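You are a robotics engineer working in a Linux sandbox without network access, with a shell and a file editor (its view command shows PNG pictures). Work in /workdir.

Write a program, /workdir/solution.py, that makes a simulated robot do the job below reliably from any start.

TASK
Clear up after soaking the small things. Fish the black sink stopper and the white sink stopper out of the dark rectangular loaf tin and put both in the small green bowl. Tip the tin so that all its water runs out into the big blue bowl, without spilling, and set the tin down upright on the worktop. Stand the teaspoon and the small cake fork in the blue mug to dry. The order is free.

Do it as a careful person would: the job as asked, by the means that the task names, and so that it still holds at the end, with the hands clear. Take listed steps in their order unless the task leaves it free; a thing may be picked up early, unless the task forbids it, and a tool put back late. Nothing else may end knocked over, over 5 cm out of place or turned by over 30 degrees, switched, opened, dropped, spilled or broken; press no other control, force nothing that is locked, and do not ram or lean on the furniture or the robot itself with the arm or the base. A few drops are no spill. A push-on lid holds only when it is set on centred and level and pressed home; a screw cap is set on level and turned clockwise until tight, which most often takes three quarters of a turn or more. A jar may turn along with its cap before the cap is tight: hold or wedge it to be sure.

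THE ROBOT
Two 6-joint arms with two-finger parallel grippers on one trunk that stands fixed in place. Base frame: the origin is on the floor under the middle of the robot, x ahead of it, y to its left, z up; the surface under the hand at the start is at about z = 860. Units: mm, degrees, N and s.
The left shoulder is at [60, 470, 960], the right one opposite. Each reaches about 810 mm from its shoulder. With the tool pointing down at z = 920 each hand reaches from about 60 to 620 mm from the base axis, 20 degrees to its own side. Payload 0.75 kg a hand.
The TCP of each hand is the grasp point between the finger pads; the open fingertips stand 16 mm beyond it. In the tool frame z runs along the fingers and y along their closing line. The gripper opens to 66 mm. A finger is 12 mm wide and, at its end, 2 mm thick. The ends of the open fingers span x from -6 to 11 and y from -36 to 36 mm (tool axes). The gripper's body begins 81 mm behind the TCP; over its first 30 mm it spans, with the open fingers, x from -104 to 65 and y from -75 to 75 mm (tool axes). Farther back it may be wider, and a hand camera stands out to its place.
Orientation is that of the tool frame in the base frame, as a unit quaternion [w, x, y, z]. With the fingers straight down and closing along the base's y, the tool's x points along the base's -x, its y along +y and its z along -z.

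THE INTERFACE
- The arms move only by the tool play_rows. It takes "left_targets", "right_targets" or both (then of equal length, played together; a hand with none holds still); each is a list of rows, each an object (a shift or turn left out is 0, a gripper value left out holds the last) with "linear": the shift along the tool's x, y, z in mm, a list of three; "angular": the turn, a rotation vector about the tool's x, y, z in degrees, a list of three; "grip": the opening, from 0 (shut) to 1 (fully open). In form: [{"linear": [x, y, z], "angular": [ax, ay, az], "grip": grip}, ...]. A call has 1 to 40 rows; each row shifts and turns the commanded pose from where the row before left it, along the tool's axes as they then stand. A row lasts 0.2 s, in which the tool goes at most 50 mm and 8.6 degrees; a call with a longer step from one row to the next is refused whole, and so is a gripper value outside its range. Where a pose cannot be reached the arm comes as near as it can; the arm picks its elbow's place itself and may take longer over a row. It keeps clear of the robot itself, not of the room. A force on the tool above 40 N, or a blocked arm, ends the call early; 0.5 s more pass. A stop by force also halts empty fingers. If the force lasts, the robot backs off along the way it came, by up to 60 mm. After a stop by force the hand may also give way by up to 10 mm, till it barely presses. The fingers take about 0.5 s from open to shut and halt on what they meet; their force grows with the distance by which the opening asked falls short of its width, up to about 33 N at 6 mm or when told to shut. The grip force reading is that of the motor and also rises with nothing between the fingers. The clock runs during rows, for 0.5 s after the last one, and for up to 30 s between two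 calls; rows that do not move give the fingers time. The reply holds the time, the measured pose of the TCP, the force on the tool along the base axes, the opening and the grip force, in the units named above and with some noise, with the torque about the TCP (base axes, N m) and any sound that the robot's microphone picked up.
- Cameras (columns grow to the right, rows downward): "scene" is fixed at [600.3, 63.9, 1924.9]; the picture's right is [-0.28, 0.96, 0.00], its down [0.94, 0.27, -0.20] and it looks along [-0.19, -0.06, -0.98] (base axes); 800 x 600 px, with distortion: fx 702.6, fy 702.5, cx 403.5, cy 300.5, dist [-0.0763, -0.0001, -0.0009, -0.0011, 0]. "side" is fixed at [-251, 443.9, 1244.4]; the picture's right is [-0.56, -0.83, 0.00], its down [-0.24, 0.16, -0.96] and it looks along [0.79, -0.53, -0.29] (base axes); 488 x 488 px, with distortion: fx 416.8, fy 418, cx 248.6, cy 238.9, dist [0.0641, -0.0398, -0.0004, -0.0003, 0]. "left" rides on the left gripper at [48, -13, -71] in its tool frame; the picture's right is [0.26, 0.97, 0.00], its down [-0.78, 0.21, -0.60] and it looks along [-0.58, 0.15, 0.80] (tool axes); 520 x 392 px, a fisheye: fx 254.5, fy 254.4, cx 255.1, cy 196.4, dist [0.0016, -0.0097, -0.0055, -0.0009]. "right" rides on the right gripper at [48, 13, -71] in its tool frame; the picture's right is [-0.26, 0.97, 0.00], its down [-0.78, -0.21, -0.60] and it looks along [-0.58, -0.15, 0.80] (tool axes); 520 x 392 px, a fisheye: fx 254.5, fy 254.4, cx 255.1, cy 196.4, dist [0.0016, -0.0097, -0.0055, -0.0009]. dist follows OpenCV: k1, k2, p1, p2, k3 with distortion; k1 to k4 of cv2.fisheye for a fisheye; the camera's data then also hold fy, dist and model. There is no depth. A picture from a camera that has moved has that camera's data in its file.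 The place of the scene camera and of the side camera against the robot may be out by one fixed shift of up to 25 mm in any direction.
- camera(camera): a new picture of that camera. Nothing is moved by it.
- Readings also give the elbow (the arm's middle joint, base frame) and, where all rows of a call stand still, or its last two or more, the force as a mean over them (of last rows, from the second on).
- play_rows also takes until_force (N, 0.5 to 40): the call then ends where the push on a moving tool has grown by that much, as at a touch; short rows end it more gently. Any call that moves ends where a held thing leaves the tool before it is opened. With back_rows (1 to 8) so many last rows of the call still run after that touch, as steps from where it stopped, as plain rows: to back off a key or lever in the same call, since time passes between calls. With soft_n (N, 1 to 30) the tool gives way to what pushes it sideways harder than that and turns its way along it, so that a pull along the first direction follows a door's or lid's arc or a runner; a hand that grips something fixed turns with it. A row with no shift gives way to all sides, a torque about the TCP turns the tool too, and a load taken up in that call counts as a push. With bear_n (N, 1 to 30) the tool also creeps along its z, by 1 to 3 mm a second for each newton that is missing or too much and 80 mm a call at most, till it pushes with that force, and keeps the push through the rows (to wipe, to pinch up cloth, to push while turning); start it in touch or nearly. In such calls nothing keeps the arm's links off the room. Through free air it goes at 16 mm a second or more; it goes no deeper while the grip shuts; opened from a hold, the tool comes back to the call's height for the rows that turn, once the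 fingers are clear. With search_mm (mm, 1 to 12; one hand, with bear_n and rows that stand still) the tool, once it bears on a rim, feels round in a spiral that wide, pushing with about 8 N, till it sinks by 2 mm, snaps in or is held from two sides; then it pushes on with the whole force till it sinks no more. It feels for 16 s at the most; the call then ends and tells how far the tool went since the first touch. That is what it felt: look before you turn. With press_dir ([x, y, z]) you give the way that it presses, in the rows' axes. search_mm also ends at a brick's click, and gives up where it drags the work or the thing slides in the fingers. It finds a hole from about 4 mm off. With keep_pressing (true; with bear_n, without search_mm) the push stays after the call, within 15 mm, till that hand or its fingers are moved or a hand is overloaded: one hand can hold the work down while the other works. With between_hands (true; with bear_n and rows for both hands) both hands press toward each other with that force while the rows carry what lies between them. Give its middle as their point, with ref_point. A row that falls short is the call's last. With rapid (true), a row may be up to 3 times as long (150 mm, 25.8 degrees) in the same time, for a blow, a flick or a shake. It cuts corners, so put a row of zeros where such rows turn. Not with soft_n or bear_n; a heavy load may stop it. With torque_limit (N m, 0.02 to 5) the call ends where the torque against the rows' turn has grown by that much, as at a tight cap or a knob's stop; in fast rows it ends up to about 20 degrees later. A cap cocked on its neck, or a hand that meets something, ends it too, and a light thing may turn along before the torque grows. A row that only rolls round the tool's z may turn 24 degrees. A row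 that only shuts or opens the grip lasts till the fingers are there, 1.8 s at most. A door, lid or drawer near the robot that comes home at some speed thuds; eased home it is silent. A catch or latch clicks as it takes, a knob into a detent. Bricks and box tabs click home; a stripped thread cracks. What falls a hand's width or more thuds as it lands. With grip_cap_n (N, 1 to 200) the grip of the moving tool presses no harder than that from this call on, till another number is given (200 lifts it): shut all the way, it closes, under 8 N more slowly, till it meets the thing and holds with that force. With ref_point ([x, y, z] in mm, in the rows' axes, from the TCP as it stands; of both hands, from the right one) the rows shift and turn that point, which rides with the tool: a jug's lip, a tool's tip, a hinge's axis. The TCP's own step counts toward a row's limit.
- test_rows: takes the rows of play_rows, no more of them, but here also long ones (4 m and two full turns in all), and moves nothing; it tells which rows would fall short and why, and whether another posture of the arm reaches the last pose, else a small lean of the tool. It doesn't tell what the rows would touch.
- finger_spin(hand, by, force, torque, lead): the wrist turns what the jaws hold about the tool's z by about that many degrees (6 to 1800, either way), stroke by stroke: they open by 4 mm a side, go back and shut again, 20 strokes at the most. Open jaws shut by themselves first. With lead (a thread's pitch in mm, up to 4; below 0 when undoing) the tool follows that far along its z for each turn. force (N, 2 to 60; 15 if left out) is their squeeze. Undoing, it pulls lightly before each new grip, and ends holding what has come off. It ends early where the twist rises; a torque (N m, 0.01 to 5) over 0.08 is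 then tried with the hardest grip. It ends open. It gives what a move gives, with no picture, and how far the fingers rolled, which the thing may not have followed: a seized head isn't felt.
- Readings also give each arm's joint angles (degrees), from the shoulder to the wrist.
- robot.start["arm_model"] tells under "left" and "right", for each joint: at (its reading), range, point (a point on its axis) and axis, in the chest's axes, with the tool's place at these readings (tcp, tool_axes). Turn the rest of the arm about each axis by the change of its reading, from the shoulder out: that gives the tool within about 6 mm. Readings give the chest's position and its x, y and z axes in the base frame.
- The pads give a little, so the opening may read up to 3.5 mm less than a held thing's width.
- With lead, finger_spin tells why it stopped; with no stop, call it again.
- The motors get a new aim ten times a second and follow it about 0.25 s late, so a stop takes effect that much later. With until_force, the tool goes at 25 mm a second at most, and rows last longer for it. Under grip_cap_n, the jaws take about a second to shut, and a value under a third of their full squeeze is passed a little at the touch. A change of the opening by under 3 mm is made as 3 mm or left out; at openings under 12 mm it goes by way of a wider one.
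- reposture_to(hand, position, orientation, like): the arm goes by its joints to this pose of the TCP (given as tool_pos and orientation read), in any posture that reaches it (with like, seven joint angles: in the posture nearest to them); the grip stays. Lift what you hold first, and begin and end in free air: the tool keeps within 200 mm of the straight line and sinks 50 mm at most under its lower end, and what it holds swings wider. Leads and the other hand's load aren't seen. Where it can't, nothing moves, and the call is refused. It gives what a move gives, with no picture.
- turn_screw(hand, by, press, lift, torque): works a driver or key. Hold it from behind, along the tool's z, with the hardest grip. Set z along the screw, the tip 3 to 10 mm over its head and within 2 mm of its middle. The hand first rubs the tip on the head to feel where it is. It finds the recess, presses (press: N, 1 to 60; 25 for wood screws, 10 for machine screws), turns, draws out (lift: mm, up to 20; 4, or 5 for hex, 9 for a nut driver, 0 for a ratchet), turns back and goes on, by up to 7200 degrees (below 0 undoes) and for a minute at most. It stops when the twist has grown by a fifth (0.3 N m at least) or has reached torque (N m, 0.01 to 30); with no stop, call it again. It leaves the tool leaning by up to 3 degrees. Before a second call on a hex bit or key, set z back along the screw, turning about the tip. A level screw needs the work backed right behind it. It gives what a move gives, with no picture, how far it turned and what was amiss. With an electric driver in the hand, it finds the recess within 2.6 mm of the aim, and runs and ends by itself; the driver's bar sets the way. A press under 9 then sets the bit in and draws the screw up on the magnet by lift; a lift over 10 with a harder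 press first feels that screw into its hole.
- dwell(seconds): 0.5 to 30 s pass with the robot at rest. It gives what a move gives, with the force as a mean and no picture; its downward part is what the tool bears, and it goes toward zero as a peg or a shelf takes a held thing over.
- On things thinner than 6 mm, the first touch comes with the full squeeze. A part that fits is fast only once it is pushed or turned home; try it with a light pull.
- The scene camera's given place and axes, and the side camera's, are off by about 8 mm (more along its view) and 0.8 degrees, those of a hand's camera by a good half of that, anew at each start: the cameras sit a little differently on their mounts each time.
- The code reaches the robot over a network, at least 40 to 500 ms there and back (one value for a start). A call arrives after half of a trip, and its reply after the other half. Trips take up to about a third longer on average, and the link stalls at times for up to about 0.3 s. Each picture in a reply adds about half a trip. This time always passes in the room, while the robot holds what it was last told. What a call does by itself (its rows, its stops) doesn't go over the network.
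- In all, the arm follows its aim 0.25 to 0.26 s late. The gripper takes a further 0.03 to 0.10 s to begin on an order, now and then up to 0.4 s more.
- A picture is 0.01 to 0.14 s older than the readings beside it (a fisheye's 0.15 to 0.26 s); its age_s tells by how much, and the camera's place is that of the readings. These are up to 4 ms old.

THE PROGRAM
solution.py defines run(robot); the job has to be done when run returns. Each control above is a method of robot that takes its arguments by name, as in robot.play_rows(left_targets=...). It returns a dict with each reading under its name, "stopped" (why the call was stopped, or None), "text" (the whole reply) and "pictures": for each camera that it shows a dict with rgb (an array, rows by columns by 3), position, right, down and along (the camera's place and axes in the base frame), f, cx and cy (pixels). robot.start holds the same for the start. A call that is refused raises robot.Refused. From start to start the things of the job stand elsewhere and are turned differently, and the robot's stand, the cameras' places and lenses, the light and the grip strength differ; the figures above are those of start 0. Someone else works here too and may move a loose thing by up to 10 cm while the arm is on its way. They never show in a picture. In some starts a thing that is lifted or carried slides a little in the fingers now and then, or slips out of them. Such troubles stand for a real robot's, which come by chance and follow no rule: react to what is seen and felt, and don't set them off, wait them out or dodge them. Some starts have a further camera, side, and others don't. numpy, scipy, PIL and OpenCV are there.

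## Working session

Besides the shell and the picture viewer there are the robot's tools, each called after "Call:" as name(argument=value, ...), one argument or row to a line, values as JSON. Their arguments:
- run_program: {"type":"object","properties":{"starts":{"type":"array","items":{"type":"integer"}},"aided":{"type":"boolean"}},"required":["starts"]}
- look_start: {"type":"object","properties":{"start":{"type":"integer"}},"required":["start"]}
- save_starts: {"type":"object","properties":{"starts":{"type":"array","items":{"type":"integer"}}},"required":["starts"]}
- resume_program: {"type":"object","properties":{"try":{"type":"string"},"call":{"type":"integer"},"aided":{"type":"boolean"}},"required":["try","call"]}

Start 0 reads:
t: 0.0
left_tool_pos: [301.2, 187.2, 1207.6]
left_orientation: [-0.004, 0.001, 1.0, 0.003]
left_contact_force: [-1.2, 1.1, -1.2]
left_moment: [-0.02, -0.04, 0.01]
left_grip_width: 66.1
left_grasp_force: 0.0
left_joint angles: [49.5, 12.9, 0.0, 43.0, 0.1, 124.7, 49.4]
left_elbow: [141.1, 375.1, 1239.0]
right_tool_pos: [301.0, -470.8, 1158.4]
right_orientation: [-0.002, 0.001, 1.0, -0.001]
right_contact_force: [0.1, -0.1, 0.9]
right_moment: [0.03, 0.06, 0.03]
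right_grip_width: 66.1
right_grasp_force: 0.1
right_joint angles: [0.0, -19.2, 0.0, 90.7, -0.1, 108.9, 0.0]
right_elbow: [17.2, -470.0, 1263.1]
chest position: [-0.1, 0.1, 960.2]
chest axes: [[1.0, 0.0, 0.0], [0.0, 1.0, 0.0], [0.0, 0.0, 1.0]]
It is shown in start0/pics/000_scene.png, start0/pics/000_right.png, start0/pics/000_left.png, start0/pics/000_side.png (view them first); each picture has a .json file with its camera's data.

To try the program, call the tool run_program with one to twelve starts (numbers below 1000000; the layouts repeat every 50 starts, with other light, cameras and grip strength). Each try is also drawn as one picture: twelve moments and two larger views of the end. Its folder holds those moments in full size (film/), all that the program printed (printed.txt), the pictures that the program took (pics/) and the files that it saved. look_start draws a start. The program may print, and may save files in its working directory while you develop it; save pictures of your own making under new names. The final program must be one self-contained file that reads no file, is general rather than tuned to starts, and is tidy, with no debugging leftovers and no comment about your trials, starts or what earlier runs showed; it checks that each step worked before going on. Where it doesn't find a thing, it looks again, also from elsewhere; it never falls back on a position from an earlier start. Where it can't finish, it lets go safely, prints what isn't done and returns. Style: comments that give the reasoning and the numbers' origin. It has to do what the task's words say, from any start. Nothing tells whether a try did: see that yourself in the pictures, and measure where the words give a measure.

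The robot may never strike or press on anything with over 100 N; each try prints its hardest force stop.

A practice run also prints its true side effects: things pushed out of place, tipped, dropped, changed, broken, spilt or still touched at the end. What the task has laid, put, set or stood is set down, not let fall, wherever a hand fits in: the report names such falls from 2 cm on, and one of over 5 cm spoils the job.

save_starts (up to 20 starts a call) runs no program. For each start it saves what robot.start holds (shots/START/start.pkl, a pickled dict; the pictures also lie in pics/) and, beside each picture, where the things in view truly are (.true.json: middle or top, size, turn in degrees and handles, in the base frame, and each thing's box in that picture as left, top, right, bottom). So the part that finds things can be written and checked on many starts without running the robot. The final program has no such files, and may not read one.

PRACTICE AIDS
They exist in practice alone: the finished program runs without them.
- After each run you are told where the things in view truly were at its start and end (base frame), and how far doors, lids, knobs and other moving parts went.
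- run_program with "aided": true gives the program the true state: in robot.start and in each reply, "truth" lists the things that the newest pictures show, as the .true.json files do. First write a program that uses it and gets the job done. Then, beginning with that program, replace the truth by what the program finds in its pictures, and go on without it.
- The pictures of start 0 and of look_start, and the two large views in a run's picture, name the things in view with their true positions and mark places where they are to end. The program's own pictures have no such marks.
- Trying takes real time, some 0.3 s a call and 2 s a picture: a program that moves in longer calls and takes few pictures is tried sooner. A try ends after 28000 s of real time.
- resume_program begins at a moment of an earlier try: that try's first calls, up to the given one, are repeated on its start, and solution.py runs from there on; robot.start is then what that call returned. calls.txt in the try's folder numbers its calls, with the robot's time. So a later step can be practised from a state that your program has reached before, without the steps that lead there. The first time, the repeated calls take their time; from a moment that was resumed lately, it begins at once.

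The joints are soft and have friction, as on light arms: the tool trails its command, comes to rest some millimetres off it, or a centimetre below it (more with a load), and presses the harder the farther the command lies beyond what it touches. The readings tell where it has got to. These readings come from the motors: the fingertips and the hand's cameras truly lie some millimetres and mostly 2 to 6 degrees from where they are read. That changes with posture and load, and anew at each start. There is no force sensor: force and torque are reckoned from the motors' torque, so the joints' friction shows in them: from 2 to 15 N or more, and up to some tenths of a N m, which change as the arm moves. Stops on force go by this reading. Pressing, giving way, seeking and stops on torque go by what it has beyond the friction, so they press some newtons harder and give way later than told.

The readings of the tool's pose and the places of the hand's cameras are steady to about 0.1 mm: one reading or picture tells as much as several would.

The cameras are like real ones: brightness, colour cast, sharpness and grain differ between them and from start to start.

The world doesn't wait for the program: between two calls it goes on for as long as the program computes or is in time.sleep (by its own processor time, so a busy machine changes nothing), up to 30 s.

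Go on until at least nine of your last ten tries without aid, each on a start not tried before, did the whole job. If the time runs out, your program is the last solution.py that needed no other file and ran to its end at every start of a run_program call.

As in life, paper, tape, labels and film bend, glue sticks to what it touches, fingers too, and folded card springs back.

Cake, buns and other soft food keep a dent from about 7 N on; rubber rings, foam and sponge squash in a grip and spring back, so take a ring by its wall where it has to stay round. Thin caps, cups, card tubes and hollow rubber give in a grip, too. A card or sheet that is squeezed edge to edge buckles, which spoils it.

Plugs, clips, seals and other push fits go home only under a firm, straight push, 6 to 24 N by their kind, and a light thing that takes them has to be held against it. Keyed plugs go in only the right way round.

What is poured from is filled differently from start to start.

```bash
cd /workdir; ls -laR . | head -60; nproc; free -g; python3 -c "import numpy, scipy, cv2, PIL; print(numpy.__version__, scipy.__version__, cv2.__version__, PIL.__version__)"; python3 --version; pip list 2>/dev/null
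```

```text
.:
total 16
drwxr-xr-x  4 agent agent 4096 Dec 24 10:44 .
drwxr-xr-x 22 root  root  4096 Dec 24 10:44 ..
drwxr-xr-x  2 agent agent 4096 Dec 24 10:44 pics
drwxr-xr-x  3 agent agent 4096 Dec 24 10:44 start0

./pics:
total 8
drwxr-xr-x 2 agent agent 4096 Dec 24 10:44 .
drwxr-xr-x 4 agent agent 4096 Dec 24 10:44 ..

./start0:
total 12
drwxr-xr-x 3 agent agent 4096 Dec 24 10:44 .
drwxr-xr-x 4 agent agent 4096 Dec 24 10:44 ..
drwxr-xr-x 2 agent agent 4096 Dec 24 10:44 pics

./start0/pics:
total 1412
drwxr-xr-x 2 agent agent   4096 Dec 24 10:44 .
drwxr-xr-x 3 agent agent   4096 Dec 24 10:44 ..
-rw-r--r-- 1 agent agent    273 Jan  1  1970 000_left.json
-rw-r--r-- 1 agent agent 243070 Jan  1  1970 000_left.png
-rw-r--r-- 1 agent agent    276 Jan  1  1970 000_right.json
-rw-r--r-- 1 agent agent 267645 Jan  1  1970 000_right.png
-rw-r--r-- 1 agent agent    276 Jan  1  1970 000_scene.json
-rw-r--r-- 1 agent agent 601305 Jan  1  1970 000_scene.png
-rw-r--r-- 1 agent agent    277 Jan  1  1970 000_side.json
-rw-r--r-- 1 agent agent 302716 Jan  1  1970 000_side.png
2
               total        used        free      shared  buff/cache   available
Mem:               3           0           3           0           0           3
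Swap:              0           0           0
2.3.5 1.16.1 4.12.0 12.3.0
Python 3.13.15
```

View /workdir/start0/pics/000_scene.png

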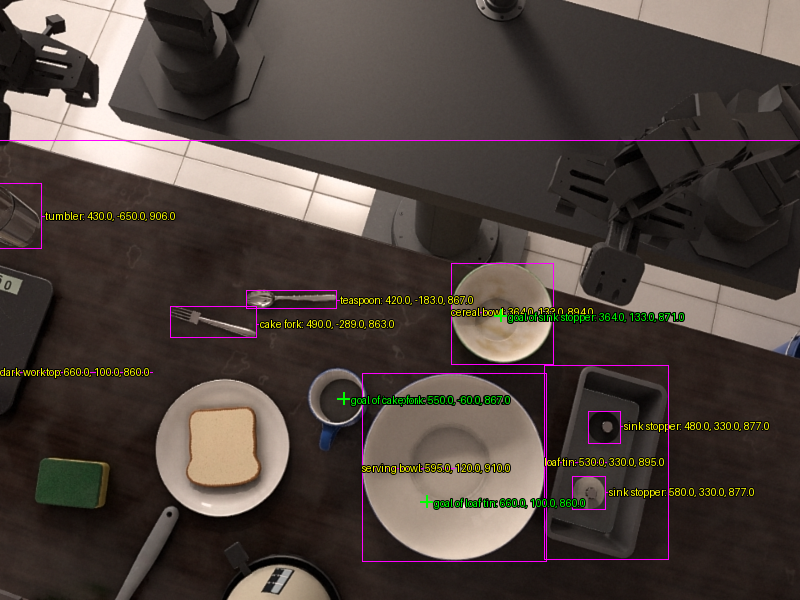

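View /workdir/start0/pics/000_right.png

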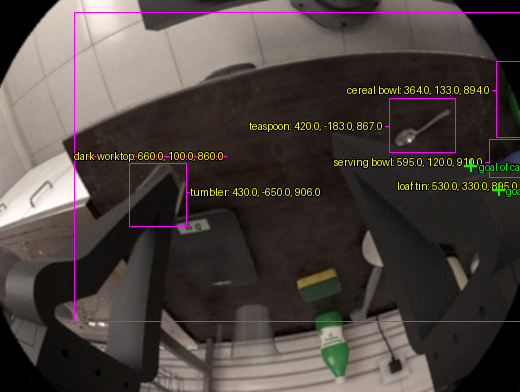

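View /workdir/start0/pics/000_left.png

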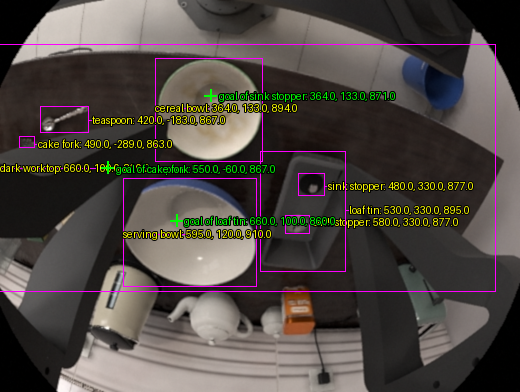

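View /workdir/start0/pics/000_side.png

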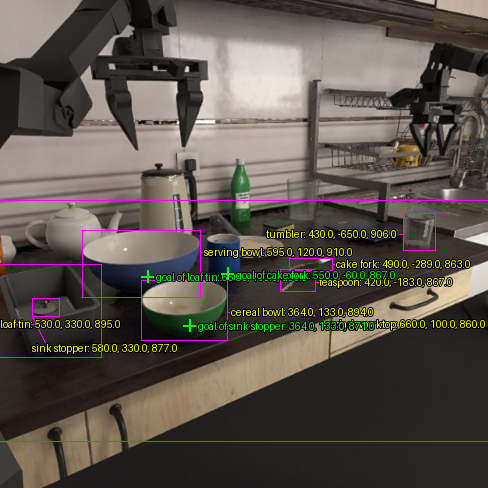

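Call:
save_starts(
  starts=[0,1,2,3,4,5,6,7,8,9,10,11,12,13,14,15,16,17,18,19],
)

```text
shots/0: start.pkl, pics/000_scene.true.json, pics/000_right.true.json, pics/000_left.true.json, pics/000_side.true.json
shots/1: start.pkl, pics/000_scene.true.json, pics/000_right.true.json, pics/000_left.true.json, pics/000_side.true.json
shots/2: start.pkl, pics/000_scene.true.json, pics/000_right.true.json, pics/000_left.true.json, pics/000_side.true.json
shots/3: start.pkl, pics/000_scene.true.json, pics/000_right.true.json, pics/000_left.true.json, pics/000_side.true.json
shots/4: start.pkl, pics/000_scene.true.json, pics/000_right.true.json, pics/000_left.true.json, pics/000_side.true.json
shots/5: start.pkl, pics/000_scene.true.json, pics/000_right.true.json, pics/000_left.true.json, pics/000_side.true.json
shots/6: start.pkl, pics/000_scene.true.json, pics/000_right.true.json, pics/000_left.true.json, pics/000_side.true.json
shots/7: start.pkl, pics/000_scene.true.json, pics/000_right.true.json, pics/000_left.true.json, pics/000_side.true.json
shots/8: start.pkl, pics/000_scene.true.json, pics/000_right.true.json, pics/000_left.true.json, pics/000_side.true.json
shots/9: start.pkl, pics/000_scene.true.json, pics/000_right.true.json, pics/000_left.true.json, pics/000_side.true.json
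shots/10: start.pkl, pics/000_scene.true.json, pics/000_right.true.json, pics/000_left.true.json, pics/000_side.true.json
shots/11: start.pkl, pics/000_scene.true.json, pics/000_right.true.json, pics/000_left.true.json, pics/000_side.true.json
shots/12: start.pkl, pics/000_scene.true.json, pics/000_right.true.json, pics/000_left.true.json, pics/000_side.true.json
shots/13: start.pkl, pics/000_scene.true.json, pics/000_right.true.json, pics/000_left.true.json, pics/000_side.true.json
shots/14: start.pkl, pics/000_scene.true.json, pics/000_right.true.json, pics/000_left.true.json, pics/000_side.true.json
shots/15: start.pkl, pics/000_scene.true.json, pics/000_right.true.json, pics/000_left.true.json, pics/000_side.true.json
shots/16: start.pkl, pics/000_scene.true.json, pics/000_right.true.json, pics/000_left.true.json, pics/000_side.true.json
shots/17: start.pkl, pics/000_scene.true.json, pics/000_right.true.json, pics/000_left.true.json, pics/000_side.true.json
shots/18: start.pkl, pics/000_scene.true.json, pics/000_right.true.json, pics/000_left.true.json, pics/000_side.true.json
shots/19: start.pkl, pics/000_scene.true.json, pics/000_right.true.json, pics/000_left.true.json, pics/000_side.true.json
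```

```bash
cd /workdir; cat start0/pics/*.json; ls -R shots | head -40
```

```text
{"position": [253.9, 174.6, 1277.6], "right": [-0.2523, 0.9676, 0.0102], "down": [0.781, 0.1975, 0.5925], "along": [0.5713, 0.1575, -0.8055], "f": 254.5, "cx": 255.1, "cy": 196.4, "fy": 254.4, "dist": [0.0016, -0.0097, -0.0055, -0.0009], "model": "fisheye", "age_s": 0.184}{"position": [254.0, -457.7, 1229.2], "right": [0.2601, 0.9656, -0.0016], "down": [0.778, -0.2086, 0.5925], "along": [0.5718, -0.1554, -0.8055], "f": 254.5, "cx": 255.1, "cy": 196.4, "fy": 254.4, "dist": [0.0016, -0.0097, -0.0055, -0.0009], "model": "fisheye", "age_s": 0.221}{"position": [600.3, 63.9, 1924.9], "right": [-0.2763, 0.9611, 0.0], "down": [0.9412, 0.2706, -0.2022], "along": [-0.1943, -0.0559, -0.9793], "f": 702.6, "cx": 403.5, "cy": 300.5, "fy": 702.5, "dist": [-0.0763, -0.0001, -0.0009, -0.0011, 0], "model": "radial", "age_s": 0.045}{"position": [-251.0, 443.9, 1244.4], "right": [-0.5584, -0.8296, 0.0], "down": [-0.2393, 0.1611, -0.9575], "along": [0.7943, -0.5347, -0.2885], "f": 416.8, "cx": 248.6, "cy": 238.9, "fy": 418.0, "dist": [0.0641, -0.0398, -0.0004, -0.0003, 0], "model": "radial", "age_s": 0.03}shots:
0
1
10
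11
12
13
14
15
16
17
18
19
2
3
4
5
6
7
8
9

shots/0:
pics
start.pkl

shots/0/pics:
000_left.json
000_left.png
000_left.true.json
000_right.json
000_right.png
000_right.true.json
000_scene.json
000_scene.png
000_scene.true.json
000_side.json
000_side.png
000_side.true.json
```

```bash
cd /workdir; cat shots/0/pics/000_scene.true.json; echo; python3 -c "
import pickle
s=pickle.load(open('shots/0/start.pkl','rb'))
for k,v in s.items():
    if k=='pictures':
        for c,p in v.items():
            print(c,{kk:(vv.shape if hasattr(vv,'shape') and kk=='rgb' else vv) for kk,vv in p.items()})
    else: print(k,repr(v))
"
```

```text
{"time_s": 0.0, "things": [{"name": "sink stopper", "centre": [480.0, 330.0, 877.0], "size": [48.0, 48.0, 26.0], "yaw": -90.0, "tilt": 0, "foot_top_z": [864.0, 890.0], "box": [588, 411, 620, 443]}, {"name": "cereal bowl", "centre": [364.0, 133.0, 894.0], "size": [150.0, 148.0, 68.0], "yaw": 78.0, "tilt": 0, "foot_top_z": [860.0, 928.0], "box": [451, 263, 553, 364]}, {"name": "sink stopper", "centre": [580.0, 330.0, 877.0], "size": [48.0, 48.0, 26.0], "yaw": -90.0, "tilt": 0, "foot_top_z": [864.0, 890.0], "box": [572, 476, 605, 509]}, {"name": "loaf tin", "centre": [530.0, 330.0, 895.0], "size": [250.0, 130.0, 70.0], "yaw": 0.0, "tilt": 0, "foot_top_z": [860.0, 930.0], "box": [544, 365, 668, 559]}, {"name": "serving bowl", "centre": [595.0, 120.0, 910.0], "size": [250.0, 246.0, 100.0], "yaw": -90.0, "tilt": 0, "foot_top_z": [860.0, 960.0], "box": [362, 373, 546, 561]}, {"name": "dark worktop", "top": [660.0, 100.0, 860.0], "size": [1440.0, 680.0], "yaw": -90.0, "box": [-5, 140, 811, 603]}, {"name": "teaspoon", "centre": [420.0, -183.0, 867.0], "size": [140.0, 29.0, 14.0], "yaw": -72.0, "tilt": 0, "foot_top_z": [860.0, 874.0], "handles": [[414.0, -165.0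, 867.0]], "box": [246, 290, 336, 308]}, {"name": "blue mug", "top": [550.0, -60.0, 867.0], "size": [51.0, 51.0], "yaw": 0.0}, {"name": "cake fork", "centre": [490.0, -289.0, 863.0], "size": [20.0, 6.0, 138.0], "yaw": 0.0, "tilt": 89, "foot_top_z": [859.0, 866.0], "box": [170, 306, 256, 337]}, {"name": "tumbler", "centre": [430.0, -650.0, 906.0], "size": [80.0, 78.0, 92.0], "yaw": -90.0, "tilt": 0, "foot_top_z": [860.0, 952.0], "box": [-7, 183, 41, 248]}]}
stopped None
text 't: 0.0\nleft_tool_pos: [301.2, 187.2, 1207.6]\nleft_orientation: [-0.004, 0.001, 1.0, 0.003]\nleft_contact_force: [-1.2, 1.1, -1.2]\nleft_moment: [-0.02, -0.04, 0.01]\nleft_grip_width: 66.1\nleft_grasp_force: 0.0\nleft_joint angles: [49.5, 12.9, 0.0, 43.0, 0.1, 124.7, 49.4]\nleft_elbow: [141.1, 375.1, 1239.0]\nright_tool_pos: [301.0, -470.8, 1158.4]\nright_orientation: [-0.002, 0.001, 1.0, -0.001]\nright_contact_force: [0.1, -0.1, 0.9]\nright_moment: [0.03, 0.06, 0.03]\nright_grip_width: 66.1\nright_grasp_force: 0.1\nright_joint angles: [0.0, -19.2, 0.0, 90.7, -0.1, 108.9, 0.0]\nright_elbow: [17.2, -470.0, 1263.1]\nchest position: [-0.1, 0.1, 960.2]\nchest axes: [[1.0, 0.0, 0.0], [0.0, 1.0, 0.0], [0.0, 0.0, 1.0]]'
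t 0.0
left_tool_pos [301.2, 187.2, 1207.6]
left_orientation [-0.004, 0.001, 1.0, 0.003]
left_contact_force [-1.2, 1.1, -1.2]
left_moment [-0.02, -0.04, 0.01]
left_grip_width 66.1
left_grasp_force 0.0
left_joint angles [49.5, 12.9, 0.0, 43.0, 0.1, 124.7, 49.4]
left_elbow [141.1, 375.1, 1239.0]
right_tool_pos [301.0, -470.8, 1158.4]
right_orientation [-0.002, 0.001, 1.0, -0.001]
right_contact_force [0.1, -0.1, 0.9]
right_moment [0.03, 0.06, 0.03]
right_grip_width 66.1
right_grasp_force 0.1
right_joint angles [0.0, -19.2, 0.0, 90.7, -0.1, 108.9, 0.0]
right_elbow [17.2, -470.0, 1263.1]
chest position [-0.1, 0.1, 960.2]
chest axes [[1.0, 0.0, 0.0], [0.0, 1.0, 0.0], [0.0, 0.0, 1.0]]
scene {'position': array([ 600.3,   63.9, 1924.9]), 'right': array([-0.2763,  0.9611,  0.    ]), 'down': array([ 0.9412,  0.2706, -0.2022]), 'along': array([-0.1943, -0.0559, -0.9793]), 'f': 702.6, 'cx': 403.5, 'cy': 300.5, 'fy': 702.5, 'dist': array([-0.0763, -0.0001, -0.0009, -0.0011,  0.    ]), 'model': 'radial', 'age_s': 0.045, 'rgb': (600, 800, 3)}
right {'position': array([ 254. , -457.7, 1229.2]), 'right': array([ 0.2601,  0.9656, -0.0016]), 'down': array([ 0.778 , -0.2086,  0.5925]), 'along': array([ 0.5718, -0.1554, -0.8055]), 'f': 254.5, 'cx': 255.1, 'cy': 196.4, 'fy': 254.4, 'dist': array([ 0.0016, -0.0097, -0.0055, -0.0009]), 'model': 'fisheye', 'age_s': 0.221, 'rgb': (392, 520, 3)}
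left {'position': array([ 253.9,  174.6, 1277.6]), 'right': array([-0.2523,  0.9676,  0.0102]), 'down': array([0.781 , 0.1975, 0.5925]), 'along': array([ 0.5713,  0.1575, -0.8055]), 'f': 254.5, 'cx': 255.1, 'cy': 196.4, 'fy': 254.4, 'dist': array([ 0.0016, -0.0097, -0.0055, -0.0009]), 'model': 'fisheye', 'age_s': 0.184, 'rgb': (392, 520, 3)}
side {'position': array([-251. ,  443.9, 1244.4]), 'right': array([-0.5584, -0.8296,  0.    ]), 'down': array([-0.2393,  0.1611, -0.9575]), 'along': array([ 0.7943, -0.5347, -0.2885]), 'f': 416.8, 'cx': 248.6, 'cy': 238.9, 'fy': 418.0, 'dist': array([ 0.0641, -0.0398, -0.0004, -0.0003,  0.    ]), 'model': 'radial', 'age_s': 0.03, 'rgb': (488, 488, 3)}
arm_model {'left': {'at': [49.49, 12.94, 0.0, 42.98, 0.11, 124.71, 49.4], 'range': [[-175.0, 175.0], [-104.0, 70.0], [0.0, 0.0], [2.0, 178.0], [-175.0, 175.0], [-105.0, 126.0], [-175.0, 175.0]], 'point': [[60.0, 470.0, -48.0], [60.0, 470.0, 0.0], [60.0, 470.0, 0.0], [141.3, 374.8, 279.1], [248.9, 248.9, 391.1], [302.7, 185.9, 447.2], [301.9, 186.7, 342.4]], 'axis': [[0.0, 0.0, -1.0], [0.7602, 0.6496, 0.0], [0.0, 0.0, 0.0], [0.7602, 0.6496, 0.0], [-0.538, 0.6296, -0.5604], [0.7609, 0.6489, -0.0015], [0.0082, -0.0073, 0.9999]], 'slides': [False, False, False, False, False, False, False], 'tcp': [301.2, 187.4, 247.5], 'tool_axes': [[-1.0, 0.0018, 0.0075], [0.0018, 1.0, 0.0073], [-0.0074, 0.0073, -0.9999]]}, 'right': {'at': [-0.03, -19.23, 0.0, 90.7, -0.1, 108.89, 0.03], 'range': [[-175.0, 175.0], [-104.0, 70.0], [0.0, 0.0], [2.0, 178.0], [-175.0, 175.0], [-105.0, 126.0], [-175.0, 175.0]], 'point': [[60.0, -470.0, -48.1], [60.0, -470.0, 0.0], [60.0, -470.0, 0.0], [17.4, -470.0, 302.9], [207.1, -470.1, 366.4], [301.9, -470.1, 398.2], [301.2, -470.3, 293.5]], 'axis': [[0.0, 0.0, 1.0], [0.0006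, 1.0, 0.0], [0.0, 0.0, 0.0], [0.0006, 1.0, 0.0], [0.9482, -0.0006, 0.3178], [0.0011, 1.0, -0.0016], [-0.0062, -0.0016, -1.0]], 'slides': [False, False, False, False, False, False, False], 'tcp': [300.7, -470.5, 198.5], 'tool_axes': [[-1.0, 0.0024, 0.0054], [0.0024, 1.0, -0.0016], [-0.0054, -0.0016, -1.0]]}}
```

Call:
save_starts(
  starts=[20,21,22,23,24,25,26,27,28,29,30,31,32,33,34,35,36,37,38,39],
)

```text
shots/20: start.pkl, pics/000_scene.true.json, pics/000_right.true.json, pics/000_left.true.json, pics/000_side.true.json
shots/21: start.pkl, pics/000_scene.true.json, pics/000_right.true.json, pics/000_left.true.json, pics/000_side.true.json
shots/22: start.pkl, pics/000_scene.true.json, pics/000_right.true.json, pics/000_left.true.json, pics/000_side.true.json
shots/23: start.pkl, pics/000_scene.true.json, pics/000_right.true.json, pics/000_left.true.json, pics/000_side.true.json
shots/24: start.pkl, pics/000_scene.true.json, pics/000_right.true.json, pics/000_left.true.json, pics/000_side.true.json
shots/25: start.pkl, pics/000_scene.true.json, pics/000_right.true.json, pics/000_left.true.json, pics/000_side.true.json
shots/26: start.pkl, pics/000_scene.true.json, pics/000_right.true.json, pics/000_left.true.json, pics/000_side.true.json
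shots/27: start.pkl, pics/000_scene.true.json, pics/000_right.true.json, pics/000_left.true.json, pics/000_side.true.json
shots/28: start.pkl, pics/000_scene.true.json, pics/000_right.true.json, pics/000_left.true.json, pics/000_side.true.json
shots/29: start.pkl, pics/000_scene.true.json, pics/000_right.true.json, pics/000_left.true.json, pics/000_side.true.json
shots/30: start.pkl, pics/000_scene.true.json, pics/000_right.true.json, pics/000_left.true.json, pics/000_side.true.json
shots/31: start.pkl, pics/000_scene.true.json, pics/000_right.true.json, pics/000_left.true.json, pics/000_side.true.json
shots/32: start.pkl, pics/000_scene.true.json, pics/000_right.true.json, pics/000_left.true.json, pics/000_side.true.json
shots/33: start.pkl, pics/000_scene.true.json, pics/000_right.true.json, pics/000_left.true.json, pics/000_side.true.json
shots/34: start.pkl, pics/000_scene.true.json, pics/000_right.true.json, pics/000_left.true.json, pics/000_side.true.json
shots/35: start.pkl, pics/000_scene.true.json, pics/000_right.true.json, pics/000_left.true.json, pics/000_side.true.json
shots/36: start.pkl, pics/000_scene.true.json, pics/000_right.true.json, pics/000_left.true.json, pics/000_side.true.json
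shots/37: start.pkl, pics/000_scene.true.json, pics/000_right.true.json, pics/000_left.true.json, pics/000_side.true.json
shots/38: start.pkl, pics/000_scene.true.json, pics/000_right.true.json, pics/000_left.true.json, pics/000_side.true.json
shots/39: start.pkl, pics/000_scene.true.json, pics/000_right.true.json, pics/000_left.true.json, pics/000_side.true.json
```

```bash
cd /workdir; mkdir -p dev; cat > dev/mont.py <<'E'
import sys,cv2,numpy as np
def mont(files,out,cols,scale=1.0,labels=None):
    ims=[]
    for i,f in enumerate(files):
        im=cv2.imread(f) if isinstance(f,str) else f.copy()
        if scale!=1: im=cv2.resize(im,None,fx=scale,fy=scale,interpolation=cv2.INTER_AREA if scale<1 else cv2.INTER_CUBIC)
        if labels is not None: cv2.putText(im,str(labels[i]),(4,16),0,0.55,(0,255,255),2)
        ims.append(im)
    h=max(i.shape[0] for i in ims); w=max(i.shape[1] for i in ims)
    rows=(len(ims)+cols-1)//cols
    M=np.zeros((rows*h,cols*w,3),np.uint8)
    for k,im in enumerate(ims):
        M[k//cols*h:k//cols*h+im.shape[0],k%cols*w:k%cols*w+im.shape[1]]=im
    cv2.imwrite(out,M)
E
cd dev; python3 -c "
from mont import *
for j in range(4):
    r=list(range(j*12,min(40,j*12+12)))
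    mont([f'../shots/{i}/pics/000_scene.png' for i in r],f'm{j}.png',4,0.6,r)
"
cd ..; python3 -c "
import json,glob
for i in range(40):
    T={}
    for f in glob.glob(f'shots/{i}/pics/*.true.json'):
        for t in json.load(open(f))['things']:
            T[(t['name'],tuple(t.get('centre',t.get('top'))))]=t
    print(i)
    for k,t in sorted(T.items()):
        if k[0] in('tumbler',): continue
        print('   ',k[0],k[1],t['size'],t['yaw'],t.get('tilt'),t.get('handles',''))
" > dev/truth.txt; head -70 dev/truth.txt
```

```text
0
    blue mug (550.0, -60.0, 867.0) [51.0, 51.0] 0.0 None 
    cake fork (490.0, -289.0, 863.0) [20.0, 6.0, 138.0] 0.0 89 
    cereal bowl (364.0, 133.0, 894.0) [150.0, 148.0, 68.0] 78.0 0 
    dark worktop (660.0, 100.0, 860.0) [1440.0, 680.0] -90.0 None 
    loaf tin (530.0, 330.0, 895.0) [250.0, 130.0, 70.0] 0.0 0 
    serving bowl (595.0, 120.0, 910.0) [250.0, 246.0, 100.0] -90.0 0 
    sink stopper (480.0, 330.0, 877.0) [48.0, 48.0, 26.0] -90.0 0 
    sink stopper (580.0, 330.0, 877.0) [48.0, 48.0, 26.0] -90.0 0 
    teaspoon (420.0, -183.0, 867.0) [140.0, 29.0, 14.0] -72.0 0 [[414.0, -165.0, 867.0]]
1
    blue mug (550.0, -60.0, 867.0) [51.0, 51.0] 0.0 None 
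    cake fork (490.0, -289.0, 863.0) [20.0, 6.0, 138.0] 0.0 89 
    cereal bowl (360.0, 137.0, 894.0) [150.0, 148.0, 68.0] 113.0 0 
    dark worktop (660.0, 100.0, 860.0) [1440.0, 680.0] -90.0 None Traceback (most recent call last):
  File "<string>", line 11, in <module>
    print('   ',k[0],k[1],t['size'],t['yaw'],t.get('tilt'),t.get('handles',''))
                          ~^^^^^^^^
KeyError: 'size'
```

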